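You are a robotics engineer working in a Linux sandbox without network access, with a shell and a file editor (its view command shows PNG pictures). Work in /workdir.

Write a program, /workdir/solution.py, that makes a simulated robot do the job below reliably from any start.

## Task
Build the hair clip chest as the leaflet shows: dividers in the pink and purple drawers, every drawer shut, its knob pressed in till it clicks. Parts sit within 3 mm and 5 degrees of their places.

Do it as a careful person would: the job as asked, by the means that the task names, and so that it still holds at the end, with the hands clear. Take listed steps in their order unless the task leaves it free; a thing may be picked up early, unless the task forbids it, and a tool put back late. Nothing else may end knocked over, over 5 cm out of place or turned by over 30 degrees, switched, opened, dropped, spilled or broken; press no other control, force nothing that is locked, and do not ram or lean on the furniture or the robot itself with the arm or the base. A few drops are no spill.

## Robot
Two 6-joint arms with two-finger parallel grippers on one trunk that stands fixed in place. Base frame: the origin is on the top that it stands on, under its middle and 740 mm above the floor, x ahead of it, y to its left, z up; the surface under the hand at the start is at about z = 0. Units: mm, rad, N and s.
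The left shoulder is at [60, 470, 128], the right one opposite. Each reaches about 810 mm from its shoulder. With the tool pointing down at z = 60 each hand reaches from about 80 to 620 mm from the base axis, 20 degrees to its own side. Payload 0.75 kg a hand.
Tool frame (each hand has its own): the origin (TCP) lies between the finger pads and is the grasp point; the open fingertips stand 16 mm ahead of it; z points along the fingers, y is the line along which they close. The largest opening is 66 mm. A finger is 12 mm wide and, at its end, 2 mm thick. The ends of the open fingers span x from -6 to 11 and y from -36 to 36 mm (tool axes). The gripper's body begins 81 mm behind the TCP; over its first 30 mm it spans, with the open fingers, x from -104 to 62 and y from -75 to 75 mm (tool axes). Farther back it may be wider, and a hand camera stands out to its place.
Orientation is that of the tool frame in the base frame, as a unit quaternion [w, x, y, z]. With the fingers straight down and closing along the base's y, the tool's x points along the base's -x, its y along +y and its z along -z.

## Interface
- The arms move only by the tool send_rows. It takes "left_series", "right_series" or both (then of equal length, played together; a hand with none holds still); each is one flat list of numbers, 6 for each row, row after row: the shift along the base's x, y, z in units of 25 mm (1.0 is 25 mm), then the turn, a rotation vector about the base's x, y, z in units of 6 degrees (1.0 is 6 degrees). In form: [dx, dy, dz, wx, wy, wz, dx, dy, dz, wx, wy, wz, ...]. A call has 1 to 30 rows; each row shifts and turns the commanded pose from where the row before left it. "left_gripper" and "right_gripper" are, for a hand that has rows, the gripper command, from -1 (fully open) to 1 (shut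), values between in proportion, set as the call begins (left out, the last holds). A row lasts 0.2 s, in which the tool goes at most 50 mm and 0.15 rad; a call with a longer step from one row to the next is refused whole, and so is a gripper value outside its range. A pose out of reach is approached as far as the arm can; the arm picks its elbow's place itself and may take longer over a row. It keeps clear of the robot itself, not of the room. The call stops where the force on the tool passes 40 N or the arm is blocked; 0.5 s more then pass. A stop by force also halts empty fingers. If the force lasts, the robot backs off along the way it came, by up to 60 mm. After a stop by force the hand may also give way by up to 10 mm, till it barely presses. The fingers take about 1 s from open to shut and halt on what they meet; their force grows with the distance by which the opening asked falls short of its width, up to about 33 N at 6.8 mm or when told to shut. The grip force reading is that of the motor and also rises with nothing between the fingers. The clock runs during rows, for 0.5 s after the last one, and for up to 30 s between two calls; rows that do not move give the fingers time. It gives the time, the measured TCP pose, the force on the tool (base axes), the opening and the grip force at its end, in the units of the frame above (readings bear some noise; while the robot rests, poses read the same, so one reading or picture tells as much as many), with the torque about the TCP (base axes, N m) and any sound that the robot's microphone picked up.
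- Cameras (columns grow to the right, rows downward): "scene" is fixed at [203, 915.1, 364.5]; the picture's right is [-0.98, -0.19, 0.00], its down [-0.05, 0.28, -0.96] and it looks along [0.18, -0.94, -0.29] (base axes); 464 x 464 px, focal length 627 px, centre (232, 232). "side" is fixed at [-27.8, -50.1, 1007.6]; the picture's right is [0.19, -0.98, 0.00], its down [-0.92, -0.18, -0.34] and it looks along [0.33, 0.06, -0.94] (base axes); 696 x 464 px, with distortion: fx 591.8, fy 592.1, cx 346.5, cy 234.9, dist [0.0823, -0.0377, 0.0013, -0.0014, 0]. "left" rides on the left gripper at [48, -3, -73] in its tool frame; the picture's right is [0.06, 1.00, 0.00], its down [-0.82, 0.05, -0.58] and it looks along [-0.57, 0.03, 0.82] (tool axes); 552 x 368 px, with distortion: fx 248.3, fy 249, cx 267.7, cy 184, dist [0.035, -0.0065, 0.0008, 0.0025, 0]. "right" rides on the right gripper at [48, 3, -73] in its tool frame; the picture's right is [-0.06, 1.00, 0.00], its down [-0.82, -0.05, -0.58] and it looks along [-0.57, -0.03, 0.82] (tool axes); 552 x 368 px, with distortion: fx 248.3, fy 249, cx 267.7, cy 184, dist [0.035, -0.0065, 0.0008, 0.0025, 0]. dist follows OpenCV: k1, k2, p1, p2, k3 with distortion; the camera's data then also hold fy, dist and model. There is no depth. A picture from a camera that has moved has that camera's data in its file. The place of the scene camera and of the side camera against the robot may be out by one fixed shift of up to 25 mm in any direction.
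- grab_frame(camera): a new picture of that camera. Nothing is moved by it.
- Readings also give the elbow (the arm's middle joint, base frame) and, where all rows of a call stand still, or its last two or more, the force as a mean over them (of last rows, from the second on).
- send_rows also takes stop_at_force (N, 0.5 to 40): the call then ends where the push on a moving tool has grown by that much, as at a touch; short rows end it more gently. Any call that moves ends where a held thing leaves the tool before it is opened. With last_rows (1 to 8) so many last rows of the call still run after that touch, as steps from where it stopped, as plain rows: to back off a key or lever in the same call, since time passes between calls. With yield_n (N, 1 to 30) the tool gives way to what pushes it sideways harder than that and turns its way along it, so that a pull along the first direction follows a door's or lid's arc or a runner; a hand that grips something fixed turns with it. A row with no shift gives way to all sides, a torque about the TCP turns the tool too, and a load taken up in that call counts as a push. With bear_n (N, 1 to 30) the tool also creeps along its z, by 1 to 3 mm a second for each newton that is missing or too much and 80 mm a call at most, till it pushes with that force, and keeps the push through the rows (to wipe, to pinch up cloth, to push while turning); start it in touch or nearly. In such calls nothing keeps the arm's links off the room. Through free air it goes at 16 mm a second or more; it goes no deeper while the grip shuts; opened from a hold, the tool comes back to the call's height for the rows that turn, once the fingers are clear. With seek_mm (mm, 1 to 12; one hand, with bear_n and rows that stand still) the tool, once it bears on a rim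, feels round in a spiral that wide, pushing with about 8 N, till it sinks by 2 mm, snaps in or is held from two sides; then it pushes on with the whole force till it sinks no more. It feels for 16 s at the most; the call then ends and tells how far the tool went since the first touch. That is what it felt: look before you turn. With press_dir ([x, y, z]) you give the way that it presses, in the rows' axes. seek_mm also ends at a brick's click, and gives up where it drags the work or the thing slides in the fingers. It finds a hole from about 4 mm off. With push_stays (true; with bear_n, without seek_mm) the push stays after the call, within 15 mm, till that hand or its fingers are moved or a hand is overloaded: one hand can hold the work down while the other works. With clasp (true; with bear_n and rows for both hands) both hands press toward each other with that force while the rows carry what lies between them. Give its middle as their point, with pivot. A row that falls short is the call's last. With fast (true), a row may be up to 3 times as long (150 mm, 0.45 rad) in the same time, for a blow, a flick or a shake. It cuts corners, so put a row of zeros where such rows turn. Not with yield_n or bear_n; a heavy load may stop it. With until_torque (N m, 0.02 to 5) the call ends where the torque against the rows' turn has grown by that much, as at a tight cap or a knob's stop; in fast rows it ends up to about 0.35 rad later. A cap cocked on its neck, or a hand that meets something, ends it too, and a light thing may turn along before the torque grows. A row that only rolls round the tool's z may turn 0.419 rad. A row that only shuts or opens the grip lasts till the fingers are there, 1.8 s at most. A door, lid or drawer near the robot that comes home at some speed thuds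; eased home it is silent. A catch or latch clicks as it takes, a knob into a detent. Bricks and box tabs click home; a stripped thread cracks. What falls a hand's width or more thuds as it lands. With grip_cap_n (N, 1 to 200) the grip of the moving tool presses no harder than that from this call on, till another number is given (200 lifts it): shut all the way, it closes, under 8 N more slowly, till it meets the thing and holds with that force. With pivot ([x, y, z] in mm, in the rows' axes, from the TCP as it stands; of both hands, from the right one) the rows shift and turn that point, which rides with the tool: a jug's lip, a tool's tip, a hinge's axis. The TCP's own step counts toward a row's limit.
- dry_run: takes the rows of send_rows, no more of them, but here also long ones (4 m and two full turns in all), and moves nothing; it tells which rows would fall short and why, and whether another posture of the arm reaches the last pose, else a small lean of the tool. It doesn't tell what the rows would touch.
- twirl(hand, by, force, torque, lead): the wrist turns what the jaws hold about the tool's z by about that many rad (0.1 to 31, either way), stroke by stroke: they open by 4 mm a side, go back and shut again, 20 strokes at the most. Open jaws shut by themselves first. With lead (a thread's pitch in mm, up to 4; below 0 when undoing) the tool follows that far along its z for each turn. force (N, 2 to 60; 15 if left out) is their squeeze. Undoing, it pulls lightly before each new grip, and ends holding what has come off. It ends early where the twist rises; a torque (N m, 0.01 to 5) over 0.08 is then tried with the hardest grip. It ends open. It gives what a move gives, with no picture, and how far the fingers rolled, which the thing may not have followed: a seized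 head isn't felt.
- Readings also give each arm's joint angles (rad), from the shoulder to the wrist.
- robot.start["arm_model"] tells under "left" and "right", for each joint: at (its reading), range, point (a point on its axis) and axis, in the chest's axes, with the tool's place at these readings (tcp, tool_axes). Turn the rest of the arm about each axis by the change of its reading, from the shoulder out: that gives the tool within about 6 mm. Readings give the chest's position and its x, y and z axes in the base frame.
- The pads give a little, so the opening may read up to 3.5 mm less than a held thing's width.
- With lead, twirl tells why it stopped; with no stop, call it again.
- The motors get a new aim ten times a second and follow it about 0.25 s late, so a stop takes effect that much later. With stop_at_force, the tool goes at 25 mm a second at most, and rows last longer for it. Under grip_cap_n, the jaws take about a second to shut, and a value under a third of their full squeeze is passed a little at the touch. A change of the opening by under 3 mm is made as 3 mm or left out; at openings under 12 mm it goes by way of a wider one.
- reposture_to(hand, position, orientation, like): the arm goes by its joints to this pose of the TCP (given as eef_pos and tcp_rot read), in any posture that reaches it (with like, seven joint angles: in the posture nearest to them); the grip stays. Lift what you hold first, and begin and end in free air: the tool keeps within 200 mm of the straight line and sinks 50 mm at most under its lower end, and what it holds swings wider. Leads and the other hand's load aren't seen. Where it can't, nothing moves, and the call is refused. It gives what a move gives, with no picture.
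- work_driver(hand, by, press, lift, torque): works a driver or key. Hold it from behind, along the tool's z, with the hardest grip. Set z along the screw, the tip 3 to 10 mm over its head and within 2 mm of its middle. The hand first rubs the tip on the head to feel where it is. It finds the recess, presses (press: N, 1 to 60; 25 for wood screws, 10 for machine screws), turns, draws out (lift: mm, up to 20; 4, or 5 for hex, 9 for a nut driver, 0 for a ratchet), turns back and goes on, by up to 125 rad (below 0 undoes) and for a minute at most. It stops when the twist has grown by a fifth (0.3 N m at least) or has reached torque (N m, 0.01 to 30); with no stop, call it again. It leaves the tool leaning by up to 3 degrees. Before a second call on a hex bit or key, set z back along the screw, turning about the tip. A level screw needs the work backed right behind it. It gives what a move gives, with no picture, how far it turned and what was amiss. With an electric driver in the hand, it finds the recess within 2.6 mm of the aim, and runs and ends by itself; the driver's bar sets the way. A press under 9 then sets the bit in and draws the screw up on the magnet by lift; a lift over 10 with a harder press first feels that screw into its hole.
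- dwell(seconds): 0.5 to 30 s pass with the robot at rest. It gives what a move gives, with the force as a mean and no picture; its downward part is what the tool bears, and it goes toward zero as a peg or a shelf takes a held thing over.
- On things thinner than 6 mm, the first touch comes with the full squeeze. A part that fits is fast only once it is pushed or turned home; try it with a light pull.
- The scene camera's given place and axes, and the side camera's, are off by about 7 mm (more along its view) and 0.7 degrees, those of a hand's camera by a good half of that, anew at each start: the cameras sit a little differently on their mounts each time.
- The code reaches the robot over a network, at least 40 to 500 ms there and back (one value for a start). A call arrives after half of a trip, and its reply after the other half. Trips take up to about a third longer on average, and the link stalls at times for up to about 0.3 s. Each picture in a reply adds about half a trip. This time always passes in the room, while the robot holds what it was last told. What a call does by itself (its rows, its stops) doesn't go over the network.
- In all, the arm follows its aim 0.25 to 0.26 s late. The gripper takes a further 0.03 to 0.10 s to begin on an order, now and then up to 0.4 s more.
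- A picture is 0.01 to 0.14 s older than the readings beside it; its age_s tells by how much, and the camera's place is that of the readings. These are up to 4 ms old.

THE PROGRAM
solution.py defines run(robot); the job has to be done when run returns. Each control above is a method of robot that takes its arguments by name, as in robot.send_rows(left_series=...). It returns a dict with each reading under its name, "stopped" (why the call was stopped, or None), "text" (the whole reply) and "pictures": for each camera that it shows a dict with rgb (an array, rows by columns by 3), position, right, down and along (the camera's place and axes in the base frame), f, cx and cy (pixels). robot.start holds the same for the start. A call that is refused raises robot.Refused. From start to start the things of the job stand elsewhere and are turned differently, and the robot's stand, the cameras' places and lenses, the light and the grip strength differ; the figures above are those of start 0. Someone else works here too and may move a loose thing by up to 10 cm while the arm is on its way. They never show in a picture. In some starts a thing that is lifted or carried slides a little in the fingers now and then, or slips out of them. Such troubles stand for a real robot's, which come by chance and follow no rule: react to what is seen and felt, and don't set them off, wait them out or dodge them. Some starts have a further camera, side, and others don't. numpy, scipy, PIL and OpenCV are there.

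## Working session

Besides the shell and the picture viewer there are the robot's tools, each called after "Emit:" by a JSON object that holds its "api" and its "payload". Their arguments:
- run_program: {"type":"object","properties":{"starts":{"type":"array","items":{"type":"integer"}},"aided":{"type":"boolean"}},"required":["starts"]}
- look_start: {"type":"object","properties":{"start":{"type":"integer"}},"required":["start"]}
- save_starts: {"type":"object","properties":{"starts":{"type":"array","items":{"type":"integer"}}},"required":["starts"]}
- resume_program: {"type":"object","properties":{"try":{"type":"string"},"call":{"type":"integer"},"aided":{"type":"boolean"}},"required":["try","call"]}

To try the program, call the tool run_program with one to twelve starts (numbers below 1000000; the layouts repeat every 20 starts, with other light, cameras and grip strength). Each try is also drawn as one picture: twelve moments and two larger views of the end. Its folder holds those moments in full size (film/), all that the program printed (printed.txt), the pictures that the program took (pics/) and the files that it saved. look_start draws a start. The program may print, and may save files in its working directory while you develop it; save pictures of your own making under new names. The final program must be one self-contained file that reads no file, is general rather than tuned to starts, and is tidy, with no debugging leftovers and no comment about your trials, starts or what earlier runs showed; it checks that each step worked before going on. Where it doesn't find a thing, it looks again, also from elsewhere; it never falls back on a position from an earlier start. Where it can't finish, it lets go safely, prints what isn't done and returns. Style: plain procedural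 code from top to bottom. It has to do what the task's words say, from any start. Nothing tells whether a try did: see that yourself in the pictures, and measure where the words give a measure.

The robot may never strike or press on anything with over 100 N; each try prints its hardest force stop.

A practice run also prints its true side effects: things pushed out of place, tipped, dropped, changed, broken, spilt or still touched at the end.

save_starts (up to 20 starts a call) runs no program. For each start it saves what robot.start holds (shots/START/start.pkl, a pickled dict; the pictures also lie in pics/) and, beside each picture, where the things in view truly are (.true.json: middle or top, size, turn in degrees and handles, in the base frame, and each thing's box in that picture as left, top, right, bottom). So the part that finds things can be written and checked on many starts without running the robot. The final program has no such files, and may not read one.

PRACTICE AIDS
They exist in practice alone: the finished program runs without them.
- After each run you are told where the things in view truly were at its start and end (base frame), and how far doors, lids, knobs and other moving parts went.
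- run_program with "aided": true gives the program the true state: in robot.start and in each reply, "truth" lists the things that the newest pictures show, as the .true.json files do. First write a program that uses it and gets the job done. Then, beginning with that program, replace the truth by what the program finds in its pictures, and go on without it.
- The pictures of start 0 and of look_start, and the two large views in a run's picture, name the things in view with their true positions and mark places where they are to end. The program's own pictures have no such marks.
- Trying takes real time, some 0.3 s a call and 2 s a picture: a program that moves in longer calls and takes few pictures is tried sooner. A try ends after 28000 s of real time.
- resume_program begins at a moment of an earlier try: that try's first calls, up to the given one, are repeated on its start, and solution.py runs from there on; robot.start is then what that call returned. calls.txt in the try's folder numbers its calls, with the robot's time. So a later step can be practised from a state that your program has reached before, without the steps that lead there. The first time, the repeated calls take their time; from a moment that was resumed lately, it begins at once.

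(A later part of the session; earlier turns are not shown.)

Emit:
{"api": "run_program", "payload": {"starts": [121,124,127,129,130,131,133,134,135,136,138,139]}}

```text
start 121: the program ran to its end; ended at 1335 s after 717 calls; force stops 0; side effects: none; picture: runs/047_start121/film.png
truly, at the start (base frame, mm): clip chest base middle [383.0, 27.0, 32.0], turned -76.0 degrees; chest tier middle [307.0, 385.0, 27.0], turned -90.0 degrees; chest tier middle [439.0, 385.0, 27.0], turned -90.0 degrees; chest top middle [454.0, 228.0, 22.0], turned -90.0 degrees; purple chest drawer middle [431.0, -226.0, 21.0], turned -89.0 degrees; white drawer divider middle [366.0, 283.0, 19.0], turned 0.0 degrees; purple chest drawer middle [309.0, -142.0, 21.0], turned -89.0 degrees; white drawer divider middle [366.0, 248.0, 19.0], turned 0.0 degrees; green chest drawer middle [312.0, -314.0, 21.0], turned -89.0 degrees; green chest drawer middle [429.0, -140.0, 21.0], turned -89.0 degrees; pink chest drawer middle [311.0, -228.0, 21.0], turned -89.0 degrees; white drawer divider middle [366.0, 213.0, 19.0], turned 0.0 degrees; pink chest drawer middle [432.0, -312.0, 21.0], turned -89.0 degrees; white drawer divider middle [366.0, 178.0, 19.0], turned 0.0 degrees; drawer knob middle [275.0, 270.0, 16.0], turned 90.0 degrees; drawer knob middle [275.0, 230.0, 16.0], turned 90.0 degrees
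truly, at the end (base frame, mm): clip chest base middle [347.0, 3.0, 32.0], turned -90.0 degrees; chest tier middle [347.0, 4.0, 80.0], turned -90.0 degrees; chest tier middle [347.0, 4.0, 119.0], turned -90.0 degrees; chest top middle [347.0, 4.0, 153.0], turned -89.0 degrees; purple chest drawer middle [345.0, -28.0, 39.0], turned -90.0 degrees; white drawer divider middle [348.0, -27.0, 118.0], turned 90.0 degrees; purple chest drawer middle [344.0, 35.0, 39.0], turned -89.0 degrees; white drawer divider middle [347.0, 36.0, 118.0], turned 90.0 degrees; green chest drawer middle [345.0, -28.0, 78.0], turned -89.0 degrees; green chest drawer middle [345.0, 36.0, 78.0], turned -90.0 degrees; pink chest drawer middle [345.0, 35.0, 117.0], turned -90.0 degrees; white drawer divider middle [348.0, -28.0, 40.0], turned -90.0 degrees; pink chest drawer middle [345.0, -27.0, 117.0], turned -90.0 degrees; white drawer divider middle [347.0, 35.0, 40.0], turned -89.0 degrees; drawer knob middle [293.0, -28.0, 117.0], turned 90.0 degrees; drawer knob middle [293.0, -28.0, 78.0], turned 91.0 degrees
Trouble: pink 1 is not where it was

start 124: the program ran to its end; ended at 1447 s after 663 calls; force stops 0; side effects: none; picture: runs/047_start124/film.png
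truly, at the start (base frame, mm): clip chest base middle [401.0, 36.0, 32.0], turned -166.0 degrees; chest tier middle [307.0, 385.0, 27.0], turned -90.0 degrees; chest tier middle [439.0, 385.0, 27.0], turned -90.0 degrees; chest top middle [454.0, 228.0, 22.0], turned -90.0 degrees; purple chest drawer middle [435.0, -258.0, 21.0], turned -88.0 degrees; white drawer divider middle [366.0, 283.0, 19.0], turned 0.0 degrees; purple chest drawer middle [313.0, -176.0, 21.0], turned -88.0 degrees; white drawer divider middle [366.0, 248.0, 19.0], turned 0.0 degrees; green chest drawer middle [318.0, -348.0, 21.0], turned -88.0 degrees; green chest drawer middle [432.0, -172.0, 21.0], turned -88.0 degrees; pink chest drawer middle [315.0, -262.0, 21.0], turned -88.0 degrees; white drawer divider middle [366.0, 213.0, 19.0], turned 0.0 degrees; pink chest drawer middle [438.0, -344.0, 21.0], turned -88.0 degrees; white drawer divider middle [366.0, 178.0, 19.0], turned 0.0 degrees; drawer knob middle [275.0, 270.0, 16.0], turned 90.0 degrees; drawer knob middle [275.0, 230.0, 16.0], turned 90.0 degrees
truly, at the end (base frame, mm): clip chest base middle [346.0, -2.0, 32.0], turned -90.0 degrees; chest tier middle [347.0, -2.0, 80.0], turned -90.0 degrees; chest tier middle [347.0, -2.0, 119.0], turned -90.0 degrees; chest top middle [347.0, -2.0, 153.0], turned -90.0 degrees; purple chest drawer middle [344.0, -34.0, 39.0], turned -90.0 degrees; white drawer divider middle [348.0, -33.0, 118.0], turned 90.0 degrees; purple chest drawer middle [344.0, 30.0, 39.0], turned -90.0 degrees; white drawer divider middle [348.0, 30.0, 118.0], turned -90.0 degrees; green chest drawer middle [344.0, -33.0, 78.0], turned -90.0 degrees; green chest drawer middle [344.0, 30.0, 78.0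], turned -90.0 degrees; pink chest drawer middle [345.0, 30.0, 117.0], turned -90.0 degrees; white drawer divider middle [347.0, -33.0, 40.0], turned -90.0 degrees; pink chest drawer middle [345.0, -33.0, 117.0], turned -90.0 degrees; white drawer divider middle [347.0, 30.0, 40.0], turned -90.0 degrees; drawer knob middle [293.0, -33.0, 117.0], turned -90.0 degrees; drawer knob middle [293.0, -33.0, 78.0], turned 90.0 degrees

start 127: the program ran to its end; ended at 1121 s after 540 calls; force stops 0; side effects: none; picture: runs/047_start127/film.png
truly, at the start (base frame, mm): clip chest base middle [382.0, 32.0, 32.0], turned -167.0 degrees; chest tier middle [307.0, 385.0, 27.0], turned -90.0 degrees; chest tier middle [439.0, 385.0, 27.0], turned -90.0 degrees; chest top middle [454.0, 228.0, 22.0], turned -90.0 degrees; purple chest drawer middle [421.0, -237.0, 21.0], turned -91.0 degrees; white drawer divider middle [366.0, 283.0, 19.0], turned 0.0 degrees; purple chest drawer middle [303.0, -148.0, 21.0], turned -91.0 degrees; white drawer divider middle [366.0, 248.0, 19.0], turned 0.0 degrees; green chest drawer middle [299.0, -320.0, 21.0], turned -91.0 degrees; green chest drawer middle [423.0, -151.0, 21.0], turned -91.0 degrees; pink chest drawer middle [301.0, -234.0, 21.0], turned -91.0 degrees; white drawer divider middle [366.0, 213.0, 19.0], turned 0.0 degrees; pink chest drawer middle [419.0, -323.0, 21.0], turned -91.0 degrees; white drawer divider middle [366.0, 178.0, 19.0], turned 0.0 degrees; drawer knob middle [275.0, 270.0, 16.0], turned 90.0 degrees; drawer knob middle [275.0, 230.0, 16.0], turned 90.0 degrees
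truly, at the end (base frame, mm): clip chest base middle [344.0, 4.0, 32.0], turned -90.0 degrees; chest tier middle [343.0, 4.0, 80.0], turned -90.0 degrees; chest tier middle [343.0, 4.0, 119.0], turned -90.0 degrees; chest top middle [454.0, 228.0, 22.0], turned -90.0 degrees; purple chest drawer middle [342.0, -28.0, 39.0], turned -90.0 degrees; white drawer divider middle [366.0, 283.0, 19.0], turned 0.0 degrees; purple chest drawer middle [341.0, 36.0, 39.0], turned -90.0 degrees; white drawer divider middle [366.0, 248.0, 19.0], turned 0.0 degrees; green chest drawer middle [341.0, -28.0, 78.0], turned -90.0 degrees; green chest drawer middle [341.0, 35.0, 78.0], turned -90.0 degrees; pink chest drawer middle [341.0, 35.0, 117.0], turned -90.0 degrees; white drawer divider middle [345.0, -28.0, 40.0], turned -90.0 degrees; pink chest drawer middle [282.0, -503.0, 17.0], turned -5.0 degrees; white drawer divider middle [344.0, 36.0, 40.0], turned 90.0 degrees; drawer knob middle [275.0, 270.0, 16.0], turned 90.0 degrees; drawer knob middle [275.0, 230.0, 16.0], turned 90.0 degrees
Trouble: stopped in row 11 (right hand): the held thing left the tool; the commanded pose is now the measured one
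Trouble: no loose pink part is to be seen
Trouble: no loose pink part is to be seen
Trouble: no loose pink part is to be seen
Trouble: no loose pink part is to be seen
Not done: pink drawers, their dividers, top, knobs

start 129: the program ran to its end; ended at 1433 s after 667 calls; force stops 0; side effects: none; picture: runs/047_start129/film.png
truly, at the start (base frame, mm): clip chest base middle [369.0, 22.0, 32.0], turned 36.0 degrees; chest tier middle [306.0, 405.0, 27.0], turned -1.0 degrees; chest tier middle [439.0, 385.0, 27.0], turned -90.0 degrees; chest top middle [454.0, 228.0, 22.0], turned -90.0 degrees; purple chest drawer middle [422.0, -247.0, 21.0], turned -85.0 degrees; white drawer divider middle [366.0, 283.0, 19.0], turned 0.0 degrees; purple chest drawer middle [295.0, -171.0, 21.0], turned -85.0 degrees; white drawer divider middle [366.0, 248.0, 19.0], turned 0.0 degrees; green chest drawer middle [309.0, -343.0, 21.0], turned -85.0 degrees; green chest drawer middle [414.0, -161.0, 21.0], turned -85.0 degrees; pink chest drawer middle [302.0, -257.0, 21.0], turned -85.0 degrees; white drawer divider middle [366.0, 213.0, 19.0], turned 0.0 degrees; pink chest drawer middle [429.0, -333.0, 21.0], turned -85.0 degrees; white drawer divider middle [366.0, 178.0, 19.0], turned 0.0 degrees; drawer knob middle [322.0, 314.0, 12.0], turned 32.0 degrees; drawer knob middle [289.0, 320.0, 12.0], turned 68.0 degrees
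truly, at the end (base frame, mm): clip chest base middle [337.0, -5.0, 32.0], turned -90.0 degrees; chest tier middle [337.0, -5.0, 80.0], turned -90.0 degrees; chest tier middle [338.0, -5.0, 119.0], turned -90.0 degrees; chest top middle [338.0, -4.0, 153.0], turned -90.0 degrees; purple chest drawer middle [335.0, -37.0, 39.0], turned -90.0 degrees; white drawer divider middle [339.0, -36.0, 118.0], turned -90.0 degrees; purple chest drawer middle [335.0, 27.0, 39.0], turned -90.0 degrees; white drawer divider middle [338.0, 27.0, 118.0], turned 90.0 degrees; green chest drawer middle [335.0, -36.0, 78.0], turned -90.0 degrees; green chest drawer middle [335.0, 27.0, 78.0], turned -90.0 degrees; pink chest drawer middle [335.0, 27.0, 117.0], turned -90.0 degrees; white drawer divider middle [338.0, -37.0, 40.0], turned 90.0 degrees; pink chest drawer middle [335.0, -37.0, 117.0], turned -90.0 degrees; white drawer divider middle [338.0, 26.0, 40.0], turned -90.0 degrees; drawer knob middle [283.0, -37.0, 117.0], turned 90.0 degrees; drawer knob middle [283.0, 27.0, 117.0], turned -90.0 degrees

start 130: the program ran to its end; ended at 1341 s after 691 calls; force stops 0; side effects: none; picture: runs/047_start130/film.png
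truly, at the start (base frame, mm): clip chest base middle [390.0, -69.0, 32.0], turned -167.0 degrees; chest tier middle [307.0, 285.0, 27.0], turned -90.0 degrees; chest tier middle [439.0, 285.0, 27.0], turned -90.0 degrees; chest top middle [454.0, 128.0, 22.0], turned -90.0 degrees; purple chest drawer middle [439.0, -347.0, 21.0], turned -90.0 degrees; white drawer divider middle [366.0, 183.0, 19.0], turned 0.0 degrees; purple chest drawer middle [319.0, -261.0, 21.0], turned -90.0 degrees; white drawer divider middle [366.0, 148.0, 19.0], turned 0.0 degrees; green chest drawer middle [318.0, -433.0, 21.0], turned -90.0 degrees; green chest drawer middle [439.0, -261.0, 21.0], turned -90.0 degrees; pink chest drawer middle [319.0, -347.0, 21.0], turned -90.0 degrees; white drawer divider middle [366.0, 113.0, 19.0], turned 0.0 degrees; pink chest drawer middle [438.0, -433.0, 21.0], turned -90.0 degrees; white drawer divider middle [366.0, 78.0, 19.0], turned 0.0 degrees; drawer knob middle [275.0, 170.0, 16.0], turned 90.0 degrees; drawer knob middle [275.0, 130.0, 16.0], turned 90.0 degrees
truly, at the end (base frame, mm): clip chest base middle [337.0, -57.0, 32.0], turned -107.0 degrees; chest tier middle [337.0, -57.0, 80.0], turned -107.0 degrees; chest tier middle [336.0, -57.0, 119.0], turned -107.0 degrees; chest top middle [336.0, -57.0, 153.0], turned -107.0 degrees; purple chest drawer middle [325.0, -86.0, 39.0], turned -107.0 degrees; white drawer divider middle [328.0, -87.0, 118.0], turned 73.0 degrees; purple chest drawer middle [344.0, -26.0, 39.0], turned -106.0 degrees; white drawer divider middle [346.0, -27.0, 118.0], turned -107.0 degrees; green chest drawer middle [326.0, -87.0, 78.0], turned -107.0 degrees; green chest drawer middle [344.0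, -26.0, 78.0], turned -107.0 degrees; pink chest drawer middle [343.0, -26.0, 117.0], turned -107.0 degrees; white drawer divider middle [328.0, -87.0, 40.0], turned 73.0 degrees; pink chest drawer middle [325.0, -87.0, 117.0], turned -107.0 degrees; white drawer divider middle [347.0, -26.0, 40.0], turned -106.0 degrees; drawer knob middle [275.0, -72.0, 117.0], turned 73.0 degrees; drawer knob middle [276.0, -72.0, 78.0], turned 73.0 degrees

start 131: the program ran to its end; ended at 1547 s after 728 calls; force stops 0; side effects: none; picture: runs/047_start131/film.png
truly, at the start (base frame, mm): clip chest base middle [338.0, 28.0, 32.0], turned -96.0 degrees; chest tier middle [257.0, 385.0, 27.0], turned -90.0 degrees; chest tier middle [389.0, 385.0, 27.0], turned -90.0 degrees; chest top middle [404.0, 228.0, 22.0], turned -90.0 degrees; purple chest drawer middle [381.0, -268.0, 21.0], turned -87.0 degrees; white drawer divider middle [316.0, 283.0, 19.0], turned 0.0 degrees; purple chest drawer middle [256.0, -188.0, 21.0], turned -87.0 degrees; white drawer divider middle [316.0, 248.0, 19.0], turned 0.0 degrees; green chest drawer middle [266.0, -360.0, 21.0], turned -87.0 degrees; green chest drawer middle [376.0, -182.0, 21.0], turned -87.0 degrees; pink chest drawer middle [261.0, -274.0, 21.0], turned -87.0 degrees; white drawer divider middle [316.0, 213.0, 19.0], turned 0.0 degrees; pink chest drawer middle [385.0, -353.0, 21.0], turned -87.0 degrees; white drawer divider middle [316.0, 178.0, 19.0], turned 0.0 degrees; drawer knob middle [225.0, 270.0, 16.0], turned 90.0 degrees; drawer knob middle [225.0, 230.0, 16.0], turned 90.0 degrees
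truly, at the end (base frame, mm): clip chest base middle [343.0, -1.0, 32.0], turned -90.0 degrees; chest tier middle [344.0, -1.0, 80.0], turned -90.0 degrees; chest tier middle [344.0, -1.0, 119.0], turned -90.0 degrees; chest top middle [344.0, -1.0, 153.0], turned -90.0 degrees; purple chest drawer middle [341.0, -33.0, 39.0], turned -90.0 degrees; white drawer divider middle [344.0, -32.0, 118.0], turned 89.0 degrees; purple chest drawer middle [341.0, 31.0, 39.0], turned -90.0 degrees; white drawer divider middle [344.0, 31.0, 118.0], turned 90.0 degrees; green chest drawer middle [341.0, -32.0, 78.0], turned -90.0 degrees; green chest drawer middle [341.0, 31.0, 78.0], turned -90.0 degrees; pink chest drawer middle [341.0, 31.0, 117.0], turned -90.0 degrees; white drawer divider middle [344.0, -33.0, 40.0], turned 90.0 degrees; pink chest drawer middle [341.0, -32.0, 117.0], turned -90.0 degrees; white drawer divider middle [345.0, 30.0, 40.0], turned -90.0 degrees; drawer knob middle [289.0, 31.0, 117.0], turned 90.0 degrees; drawer knob middle [289.0, 31.0, 78.0], turned 90.0 degrees

start 133: the program ran to its end; ended at 1296 s after 670 calls; force stops 0; side effects: none; picture: runs/047_start133/film.png
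truly, at the start (base frame, mm): clip chest base middle [372.0, 16.0, 32.0], turned 148.0 degrees; chest tier middle [307.0, 385.0, 27.0], turned -90.0 degrees; chest tier middle [439.0, 385.0, 27.0], turned -90.0 degrees; chest top middle [454.0, 228.0, 22.0], turned -90.0 degrees; purple chest drawer middle [423.0, -262.0, 21.0], turned -91.0 degrees; white drawer divider middle [366.0, 283.0, 19.0], turned 0.0 degrees; purple chest drawer middle [305.0, -173.0, 21.0], turned -91.0 degrees; white drawer divider middle [366.0, 248.0, 19.0], turned 0.0 degrees; green chest drawer middle [301.0, -345.0, 21.0], turned -91.0 degrees; green chest drawer middle [425.0, -176.0, 21.0], turned -91.0 degrees; pink chest drawer middle [303.0, -259.0, 21.0], turned -91.0 degrees; white drawer divider middle [366.0, 213.0, 19.0], turned 0.0 degrees; pink chest drawer middle [421.0, -348.0, 21.0], turned -91.0 degrees; white drawer divider middle [366.0, 178.0, 19.0], turned 0.0 degrees; drawer knob middle [275.0, 270.0, 16.0], turned 90.0 degrees; drawer knob middle [275.0, 230.0, 16.0], turned 90.0 degrees
truly, at the end (base frame, mm): clip chest base middle [347.0, -1.0, 32.0], turned -89.0 degrees; chest tier middle [347.0, 0.0, 80.0], turned -89.0 degrees; chest tier middle [348.0, 0.0, 119.0], turned -89.0 degrees; chest top middle [348.0, 0.0, 153.0], turned -89.0 degrees; purple chest drawer middle [345.0, -32.0, 39.0], turned -89.0 degrees; white drawer divider middle [348.0, -32.0, 118.0], turned -89.0 degrees; purple chest drawer middle [344.0, 31.0, 39.0], turned -89.0 degrees; white drawer divider middle [347.0, 32.0, 118.0], turned 91.0 degrees; green chest drawer middle [345.0, -32.0, 78.0], turned -89.0 degrees; green chest drawer middle [345.0, 31.0, 78.0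], turned -89.0 degrees; pink chest drawer middle [345.0, 32.0, 117.0], turned -89.0 degrees; white drawer divider middle [348.0, -32.0, 40.0], turned -89.0 degrees; pink chest drawer middle [345.0, -32.0, 117.0], turned -90.0 degrees; white drawer divider middle [347.0, 31.0, 40.0], turned -89.0 degrees; drawer knob middle [293.0, -32.0, 117.0], turned 90.0 degrees; drawer knob middle [294.0, -33.0, 78.0], turned 91.0 degrees

start 134: the program ran to its end; ended at 1480 s after 696 calls; force stops 0; side effects: none; picture: runs/047_start134/film.png
truly, at the start (base frame, mm): clip chest base middle [371.0, 3.0, 32.0], turned 179.0 degrees; chest tier middle [307.0, 335.0, 27.0], turned -90.0 degrees; chest tier middle [439.0, 335.0, 27.0], turned -90.0 degrees; chest top middle [454.0, 178.0, 22.0], turned -90.0 degrees; purple chest drawer middle [437.0, -298.0, 21.0], turned -91.0 degrees; white drawer divider middle [366.0, 233.0, 19.0], turned 0.0 degrees; purple chest drawer middle [318.0, -211.0, 21.0], turned -91.0 degrees; white drawer divider middle [366.0, 198.0, 19.0], turned 0.0 degrees; green chest drawer middle [316.0, -383.0, 21.0], turned -91.0 degrees; green chest drawer middle [438.0, -212.0, 21.0], turned -91.0 degrees; pink chest drawer middle [317.0, -297.0, 21.0], turned -91.0 degrees; white drawer divider middle [366.0, 163.0, 19.0], turned 0.0 degrees; pink chest drawer middle [436.0, -384.0, 21.0], turned -91.0 degrees; white drawer divider middle [366.0, 128.0, 19.0], turned 0.0 degrees; drawer knob middle [275.0, 220.0, 16.0], turned 90.0 degrees; drawer knob middle [275.0, 180.0, 16.0], turned 90.0 degrees
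truly, at the end (base frame, mm): clip chest base middle [343.0, -5.0, 32.0], turned -92.0 degrees; chest tier middle [343.0, -4.0, 80.0], turned -92.0 degrees; chest tier middle [344.0, -4.0, 119.0], turned -92.0 degrees; chest top middle [344.0, -4.0, 153.0], turned -92.0 degrees; purple chest drawer middle [339.0, -36.0, 39.0], turned -91.0 degrees; white drawer divider middle [343.0, -36.0, 118.0], turned 89.0 degrees; purple chest drawer middle [342.0, 27.0, 39.0], turned -91.0 degrees; white drawer divider middle [346.0, 28.0, 118.0], turned 89.0 degrees; green chest drawer middle [340.0, -35.0, 78.0], turned -92.0 degrees; green chest drawer middle [342.0, 28.0, 78.0], turned -92.0 degrees; pink chest drawer middle [342.0, 28.0, 117.0], turned -91.0 degrees; white drawer divider middle [343.0, -37.0, 40.0], turned -91.0 degrees; pink chest drawer middle [340.0, -36.0, 117.0], turned -91.0 degrees; white drawer divider middle [344.0, 27.0, 40.0], turned 89.0 degrees; drawer knob middle [288.0, -35.0, 117.0], turned 89.0 degrees; drawer knob middle [288.0, -34.0, 78.0], turned -92.0 degrees

start 135: the program ran to its end; ended at 1529 s after 800 calls; force stops 0; side effects: none; picture: runs/047_start135/film.png
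truly, at the start (base frame, mm): clip chest base middle [375.0, 14.0, 32.0], turned -23.0 degrees; chest tier middle [307.0, 385.0, 27.0], turned -90.0 degrees; chest tier middle [439.0, 385.0, 27.0], turned -90.0 degrees; chest top middle [454.0, 228.0, 22.0], turned -90.0 degrees; purple chest drawer middle [426.0, -235.0, 21.0], turned -91.0 degrees; white drawer divider middle [366.0, 283.0, 19.0], turned 0.0 degrees; purple chest drawer middle [307.0, -147.0, 21.0], turned -91.0 degrees; white drawer divider middle [366.0, 248.0, 19.0], turned 0.0 degrees; green chest drawer middle [304.0, -319.0, 21.0], turned -91.0 degrees; green chest drawer middle [427.0, -149.0, 21.0], turned -91.0 degrees; pink chest drawer middle [306.0, -233.0, 21.0], turned -91.0 degrees; white drawer divider middle [366.0, 213.0, 19.0], turned 0.0 degrees; pink chest drawer middle [424.0, -321.0, 21.0], turned -91.0 degrees; white drawer divider middle [366.0, 178.0, 19.0], turned 0.0 degrees; drawer knob middle [275.0, 270.0, 16.0], turned 90.0 degrees; drawer knob middle [275.0, 230.0, 16.0], turned 90.0 degrees
truly, at the end (base frame, mm): clip chest base middle [345.0, 5.0, 32.0], turned -89.0 degrees; chest tier middle [346.0, 5.0, 80.0], turned -89.0 degrees; chest tier middle [346.0, 6.0, 119.0], turned -89.0 degrees; chest top middle [346.0, 6.0, 153.0], turned -89.0 degrees; purple chest drawer middle [344.0, -26.0, 39.0], turned -89.0 degrees; white drawer divider middle [347.0, -25.0, 118.0], turned 91.0 degrees; purple chest drawer middle [343.0, 36.0, 39.0], turned -89.0 degrees; white drawer divider middle [346.0, 38.0, 118.0], turned 91.0 degrees; green chest drawer middle [344.0, -26.0, 78.0], turned -89.0 degrees; green chest drawer middle [343.0, 37.0, 78.0],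 turned -89.0 degrees; pink chest drawer middle [343.0, 38.0, 117.0], turned -89.0 degrees; white drawer divider middle [346.0, -26.0, 40.0], turned 91.0 degrees; pink chest drawer middle [344.0, -26.0, 117.0], turned -89.0 degrees; white drawer divider middle [346.0, 37.0, 40.0], turned -89.0 degrees; drawer knob middle [292.0, -27.0, 117.0], turned -89.0 degrees; drawer knob middle [292.0, -27.0, 78.0], turned -89.0 degrees

start 136: the program ran to its end; ended at 1446 s after 664 calls; force stops 0; side effects: none; picture: runs/047_start136/film.png
truly, at the start (base frame, mm): clip chest base middle [407.0, 51.0, 32.0], turned -2.0 degrees; chest tier middle [307.0, 385.0, 27.0], turned -90.0 degrees; chest tier middle [439.0, 385.0, 27.0], turned -90.0 degrees; chest top middle [454.0, 228.0, 22.0], turned -90.0 degrees; purple chest drawer middle [432.0, -260.0, 21.0], turned -91.0 degrees; white drawer divider middle [366.0, 283.0, 19.0], turned 0.0 degrees; purple chest drawer middle [313.0, -173.0, 21.0], turned -91.0 degrees; white drawer divider middle [366.0, 248.0, 19.0], turned 0.0 degrees; green chest drawer middle [311.0, -345.0, 21.0], turned -91.0 degrees; green chest drawer middle [433.0, -174.0, 21.0], turned -91.0 degrees; pink chest drawer middle [312.0, -259.0, 21.0], turned -91.0 degrees; white drawer divider middle [366.0, 213.0, 19.0], turned 0.0 degrees; pink chest drawer middle [431.0, -346.0, 21.0], turned -91.0 degrees; white drawer divider middle [366.0, 178.0, 19.0], turned 0.0 degrees; drawer knob middle [275.0, 270.0, 16.0], turned 90.0 degrees; drawer knob middle [275.0, 230.0, 16.0], turned 90.0 degrees
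truly, at the end (base frame, mm): clip chest base middle [338.0, -1.0, 32.0], turned -89.0 degrees; chest tier middle [339.0, -1.0, 80.0], turned -89.0 degrees; chest tier middle [339.0, 0.0, 119.0], turned -89.0 degrees; chest top middle [340.0, 0.0, 153.0], turned -89.0 degrees; purple chest drawer middle [337.0, -33.0, 39.0], turned -89.0 degrees; purple chest drawer middle [336.0, 31.0, 39.0], turned -89.0 degrees; green chest drawer middle [337.0, -33.0, 78.0], turned -89.0 degrees; green chest drawer middle [336.0, 31.0, 78.0], turned -89.0 degrees; pink chest drawer middle [337.0, 31.0, 117.0], turned -89.0 degrees; pink chest drawer middle [338.0, -33.0, 117.0], turned -89.0 degrees; white drawer divider middle [339.0, 31.0, 40.0], turned 91.0 degrees; drawer knob middle [286.0, -34.0, 117.0], turned -89.0 degrees; drawer knob middle [285.0, -34.0, 78.0], turned -89.0 degrees; drawer knob middle [285.0, -33.0, 39.0], turned -89.0 degrees; drawer knob middle [285.0, 30.0, 117.0], turned 91.0 degrees; drawer knob middle [284.0, 30.0, 78.0], turned 91.0 degrees

start 138: the program ran to its end; ended at 1393 s after 714 calls; force stops 0; side effects: none; picture: runs/047_start138/film.png
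truly, at the start (base frame, mm): clip chest base middle [360.0, 8.0, 32.0], turned -154.0 degrees; chest tier middle [307.0, 385.0, 27.0], turned -90.0 degrees; chest tier middle [439.0, 385.0, 27.0], turned -90.0 degrees; chest top middle [454.0, 228.0, 22.0], turned -90.0 degrees; purple chest drawer middle [431.0, -245.0, 21.0], turned -86.0 degrees; white drawer divider middle [366.0, 283.0, 19.0], turned 0.0 degrees; purple chest drawer middle [304.0, -169.0, 21.0], turned -86.0 degrees; white drawer divider middle [366.0, 248.0, 19.0], turned 0.0 degrees; green chest drawer middle [318.0, -340.0, 21.0], turned -86.0 degrees; green chest drawer middle [424.0, -159.0, 21.0], turned -86.0 degrees; pink chest drawer middle [311.0, -254.0, 21.0], turned -86.0 degrees; white drawer divider middle [366.0, 213.0, 19.0], turned 0.0 degrees; pink chest drawer middle [438.0, -331.0, 21.0], turned -86.0 degrees; white drawer divider middle [366.0, 178.0, 19.0], turned 0.0 degrees; drawer knob middle [275.0, 270.0, 16.0], turned 90.0 degrees; drawer knob middle [275.0, 230.0, 16.0], turned 90.0 degrees
truly, at the end (base frame, mm): clip chest base middle [346.0, 1.0, 32.0], turned -90.0 degrees; chest tier middle [346.0, 1.0, 80.0], turned -90.0 degrees; chest tier middle [346.0, 1.0, 119.0], turned -89.0 degrees; chest top middle [346.0, 1.0, 153.0], turned -89.0 degrees; purple chest drawer middle [343.0, -31.0, 39.0], turned -90.0 degrees; purple chest drawer middle [343.0, 32.0, 39.0], turned -90.0 degrees; green chest drawer middle [344.0, -30.0, 78.0], turned -90.0 degrees; green chest drawer middle [343.0, 33.0, 78.0], turned -89.0 degrees; pink chest drawer middle [344.0, 33.0, 117.0], turned -89.0 degrees; white drawer divider middle [347.0, -31.0, 40.0], turned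 -90.0 degrees; pink chest drawer middle [344.0, -30.0, 117.0], turned -89.0 degrees; white drawer divider middle [346.0, 32.0, 40.0], turned 90.0 degrees; drawer knob middle [292.0, -31.0, 117.0], turned -89.0 degrees; drawer knob middle [292.0, -31.0, 78.0], turned 90.0 degrees; drawer knob middle [291.0, -31.0, 39.0], turned -90.0 degrees; drawer knob middle [292.0, 32.0, 117.0], turned -89.0 degrees
Trouble: stopped in row 5 (right hand): the held thing left the tool; the commanded pose is now the measured one
Trouble: stopped in row 8 (left hand): the held thing left the tool; the commanded pose is now the measured one

start 139: the program ran to its end; ended at 1276 s after 705 calls; force stops 0; side effects: none; picture: runs/047_start139/film.png
truly, at the start (base frame, mm): clip chest base middle [398.0, 28.0, 32.0], turned -96.0 degrees; chest tier middle [307.0, 385.0, 27.0], turned -90.0 degrees; chest tier middle [439.0, 385.0, 27.0], turned -90.0 degrees; chest top middle [454.0, 228.0, 22.0], turned -90.0 degrees; purple chest drawer middle [434.0, -237.0, 21.0], turned -88.0 degrees; white drawer divider middle [366.0, 283.0, 19.0], turned 0.0 degrees; purple chest drawer middle [312.0, -155.0, 21.0], turned -88.0 degrees; white drawer divider middle [366.0, 248.0, 19.0], turned 0.0 degrees; green chest drawer middle [317.0, -326.0, 21.0], turned -88.0 degrees; green chest drawer middle [432.0, -151.0, 21.0], turned -88.0 degrees; pink chest drawer middle [314.0, -241.0, 21.0], turned -88.0 degrees; white drawer divider middle [366.0, 213.0, 19.0], turned 0.0 degrees; pink chest drawer middle [437.0, -323.0, 21.0], turned -88.0 degrees; white drawer divider middle [366.0, 178.0, 19.0], turned 0.0 degrees; drawer knob middle [275.0, 270.0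, 16.0], turned 90.0 degrees; drawer knob middle [275.0, 230.0, 16.0], turned 90.0 degrees
truly, at the end (base frame, mm): clip chest base middle [354.0, 5.0, 32.0], turned -90.0 degrees; chest tier middle [354.0, 5.0, 80.0], turned -90.0 degrees; chest tier middle [354.0, 5.0, 119.0], turned -90.0 degrees; chest top middle [353.0, 5.0, 153.0], turned -90.0 degrees; purple chest drawer middle [351.0, -27.0, 39.0], turned -90.0 degrees; white drawer divider middle [354.0, -26.0, 118.0], turned 90.0 degrees; purple chest drawer middle [351.0, 37.0, 39.0], turned -90.0 degrees; green chest drawer middle [351.0, -27.0, 78.0], turned -90.0 degrees; green chest drawer middle [351.0, 37.0, 78.0], turned -90.0 degrees; pink chest drawer middle [351.0, 37.0, 117.0], turned -90.0 degrees; pink chest drawer middle [352.0, -27.0, 117.0], turned -90.0 degrees; white drawer divider middle [354.0, 37.0, 40.0], turned -89.0 degrees; drawer knob middle [300.0, -27.0, 117.0], turned -90.0 degrees; drawer knob middle [300.0, -27.0, 78.0], turned 90.0 degrees; drawer knob middle [300.0, -27.0, 39.0], turned 90.0 degrees; drawer knob middle [299.0, 37.0, 117.0], turned 90.0 degrees
Trouble: top does not go down
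```

```bash
cd /workdir && ls runs/047_start127 runs/047_start127/film | head -40; head -c 1500 runs/047_start127/calls.txt; echo; grep -c . runs/047_start127/calls.txt; grep -il "snap" runs/047_start121/* 2>/dev/null; ls runs/047_start127/pics | tail -30
```

```text
runs/047_start127:
calls.txt
film
film.png
pics
printed.txt
solution.py

runs/047_start127/film:
00_0s.png
01_47s.png
02_88s.png
03_128s.png
04_185s.png
05_267s.png
06_372s.png
07_522s.png
08_718s.png
09_841s.png
10_986s.png
11_1121s.png
1 1.6 s reposture_to
2 2.5 s reposture_to
3 6.7 s send_rows
4 9.2 s send_rows
5 11.9 s send_rows
6 12.1 s grab_frame
7 23.1 s send_rows
8 23.3 s grab_frame
9 29.3 s send_rows
10 29.5 s grab_frame
11 36.1 s send_rows
12 39.8 s send_rows
13 40.0 s grab_frame
14 46.7 s send_rows
15 46.9 s grab_frame
16 52.6 s send_rows
17 52.8 s grab_frame
18 55.7 s send_rows
19 59.7 s send_rows
20 59.9 s grab_frame
21 65.1 s send_rows
22 69.5 s send_rows
23 69.7 s grab_frame
24 75.9 s send_rows
25 80.2 s send_rows
26 80.5 s grab_frame
27 82.4 s send_rows
28 84.5 s send_rows
29 84.7 s grab_frame
30 87.2 s send_rows
31 88.5 s send_rows
32 90.0 s send_rows
33 91.6 s send_rows
34 93.5 s send_rows
35 100.4 s send_rows
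36 102.9 s send_rows
37 104.4 s send_rows
38 106.2 s send_rows
39 107.9 s send_rows
40 110.0 s send_rows
41 113.2 s send_rows
42 114.7 s send_rows
43 114.9 s grab_frame
44 120.2 s send_rows
45 123.3 s send_rows
46 123.5 s grab_frame
47 127.6 s send_rows
48 127.8 s grab_frame
49 130.1 s send_rows
50 130.4 s grab_frame
51 132.6 s send_rows
52 134.0 s send_rows
53 135.3 s send_rows
54 137.2 s send_rows
55 139.6 s send_rows
56 144.6 s send_rows
57 144.8 s grab_frame
58 147.3 s send_rows
59 147.6 s grab_frame
60 149.1 s send_rows
61 150.4 s send_rows
62 151.7 s send_rows
63 154.0 s send_rows
64 158.4 s send_rows
65 159.5 s send_rows
66 159.7 s grab_frame
67 165.1 s send_rows
68 167.0 s send_rows
69 170.7 s send_rows
70 174.5 s send_rows
71 176.4 s send_rows
72 176.6 s grab_frame
73 181.0 s 
540
runs/047_start121/solution.py
558_right.json
558_right.png
560_right.json
560_right.png
562_right.json
562_right.png
565_left.json
565_left.png
567_left.json
567_left.png
569_left.json
569_left.png
572_right.json
572_right.png
574_right.json
574_right.png
576_right.json
576_right.png
579_left.json
579_left.png
581_left.json
581_left.png
584_left.json
584_left.png
587_right.json
587_right.png
589_right.json
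589_right.png
591_right.json
591_right.png
```

View /workdir/runs/047_start127/film.png

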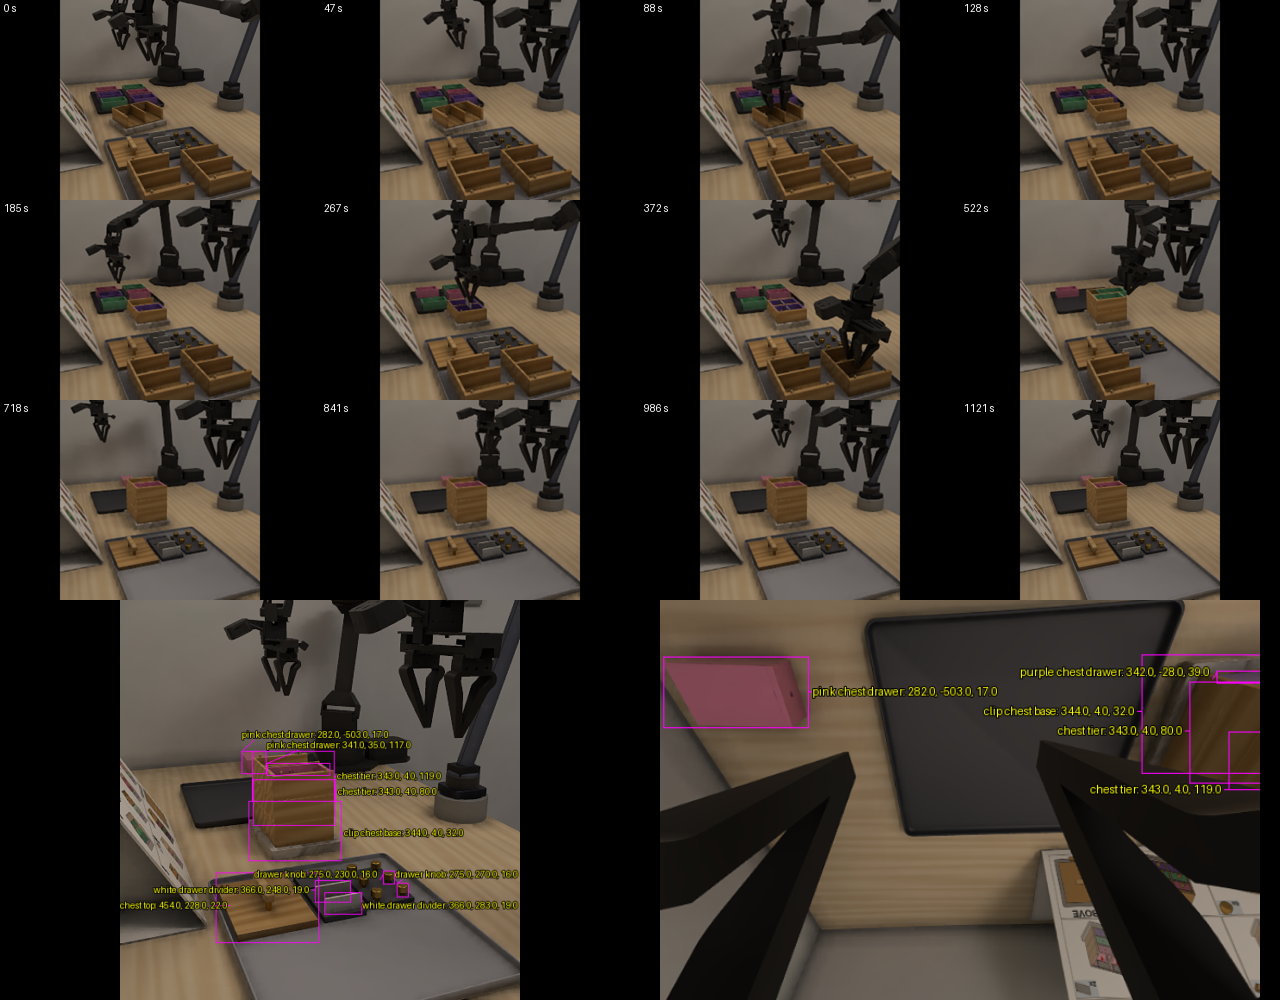

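```bash
cd /workdir && python3 - <<'EOF'
import cv2,numpy as np,glob
ims=[]
for d in sorted(glob.glob('runs/047_*')):
    im=cv2.imread(d+'/film.png')[600:1000,660:1260]
    im=cv2.resize(im,(480,320)); cv2.putText(im,d[-3:],(5,20),0,.7,(255,255,255),2); ims.append(im)
cv2.imwrite('v/a.jpg',np.vstack([np.hstack(ims[i:i+3]) for i in range(0,12,3)]))
EOF
for f in runs/04*/out.txt runs/03*/out.txt; do grep -H "STOP.*left the tool" $f | cut -c1-100; done
```

```text
runs/041_start65/out.txt:  STOP 49 stopped in row 8 (right hand): the held thing left the tool; the 
runs/042_start81/out.txt:  STOP 187 stopped in row 8 (left hand): the held thing left the tool; the 
runs/042_start91/out.txt:  STOP 256 stopped in row 7 (left hand): the held thing left the tool; the 
runs/042_start91/out.txt:  STOP 321 stopped in row 7 (left hand): the held thing left the tool; the 
runs/042_start98/out.txt:  STOP 79 stopped in row 8 (right hand): the held thing left the tool; the 
runs/043_start95/out.txt:  STOP 767 stopped in row 4 (left hand): the held thing left the tool; the 
runs/043_start95/out.txt:  STOP 794 stopped in row 4 (left hand): the held thing left the tool; the 
runs/043_start95/out.txt:  STOP 821 stopped in row 4 (left hand): the held thing left the tool; the 
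runs/043_start95/out.txt:  STOP 848 stopped in row 3 (left hand): the held thing left the tool; the 
runs/046_start101/out.txt:  STOP 325 stopped in row 6 (right hand): the held thing left the tool; th
runs/036_start21/out.txt:  STOP 290 stopped in row 6 (left hand): the held thing left the tool; the 
runs/036_start21/out.txt:  STOP 344 stopped in row 8 (right hand): the held thing left the tool; the
runs/036_start31/out.txt:  STOP 215 stopped in row 9 (left hand): the held thing left the tool; the 
runs/036_start31/out.txt:  STOP 381 stopped in row 8 (right hand): the held thing left the tool; the
runs/037_start49/out.txt:  STOP 1112 stopped in row 3 (left hand): the held thing left the tool; the
```

View /workdir/v/a.jpg

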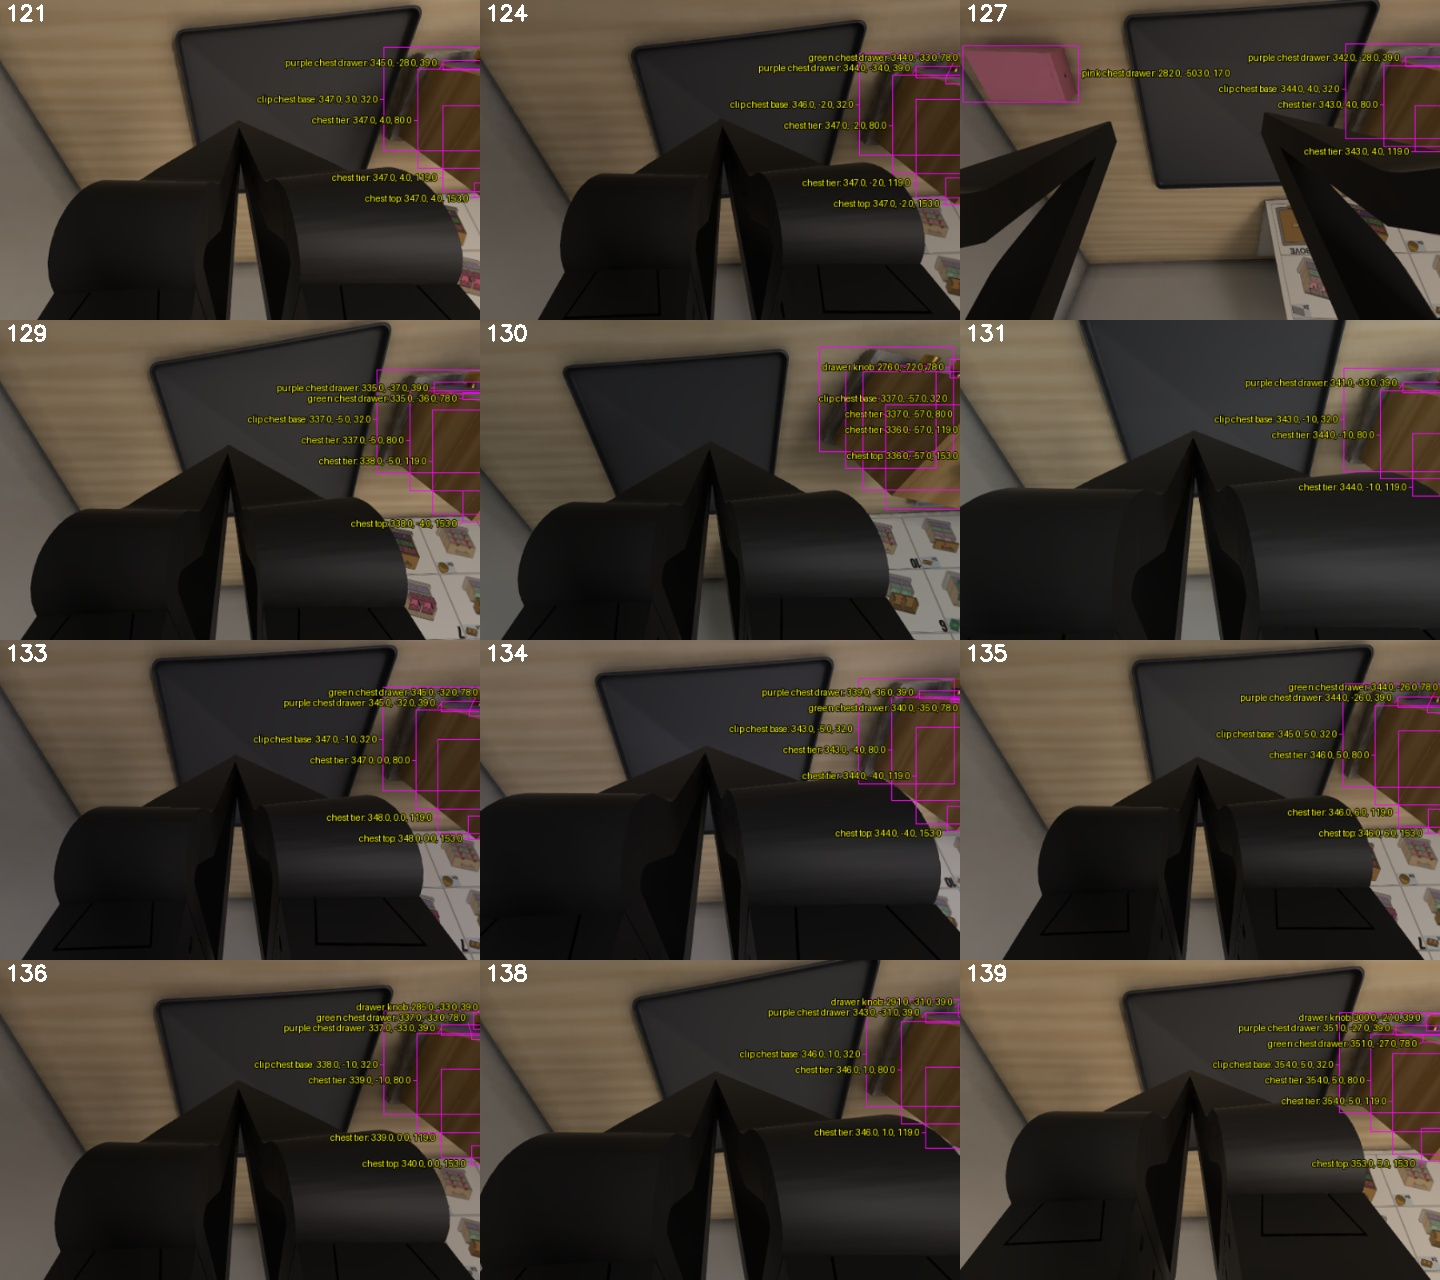

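```bash
cd /workdir && python3 - <<'EOF'
import cv2,numpy as np,glob
ims=[]
for d in sorted(glob.glob('runs/047_*')):
    if d.endswith('127'): continue
    a=cv2.imread(sorted(glob.glob(d+'/film/*.png'))[-1]); 
    a=cv2.resize(a,(464,464))[170:440,100:400]
    a=cv2.resize(a,(300,270))
    p=sorted(glob.glob(d+'/pics/*_left.png'),key=lambda f:int(f.split('/')[-1].split('_')[0]))[-1]
    b=cv2.resize(cv2.imread(p),(405,270))
    im=np.hstack([a,b]).astype(float); im=np.clip(255*(im/np.percentile(im,99.5))**.8,0,255).astype(np.uint8)
    cv2.putText(im,d[-3:],(5,20),0,.7,(255,255,255),2); ims.append(im)
ims.append(ims[0]*0)
cv2.imwrite('v/a.jpg',np.vstack([np.hstack(ims[i:i+2]) for i in range(0,12,2)]))
EOF
```

```text
(no output)
```

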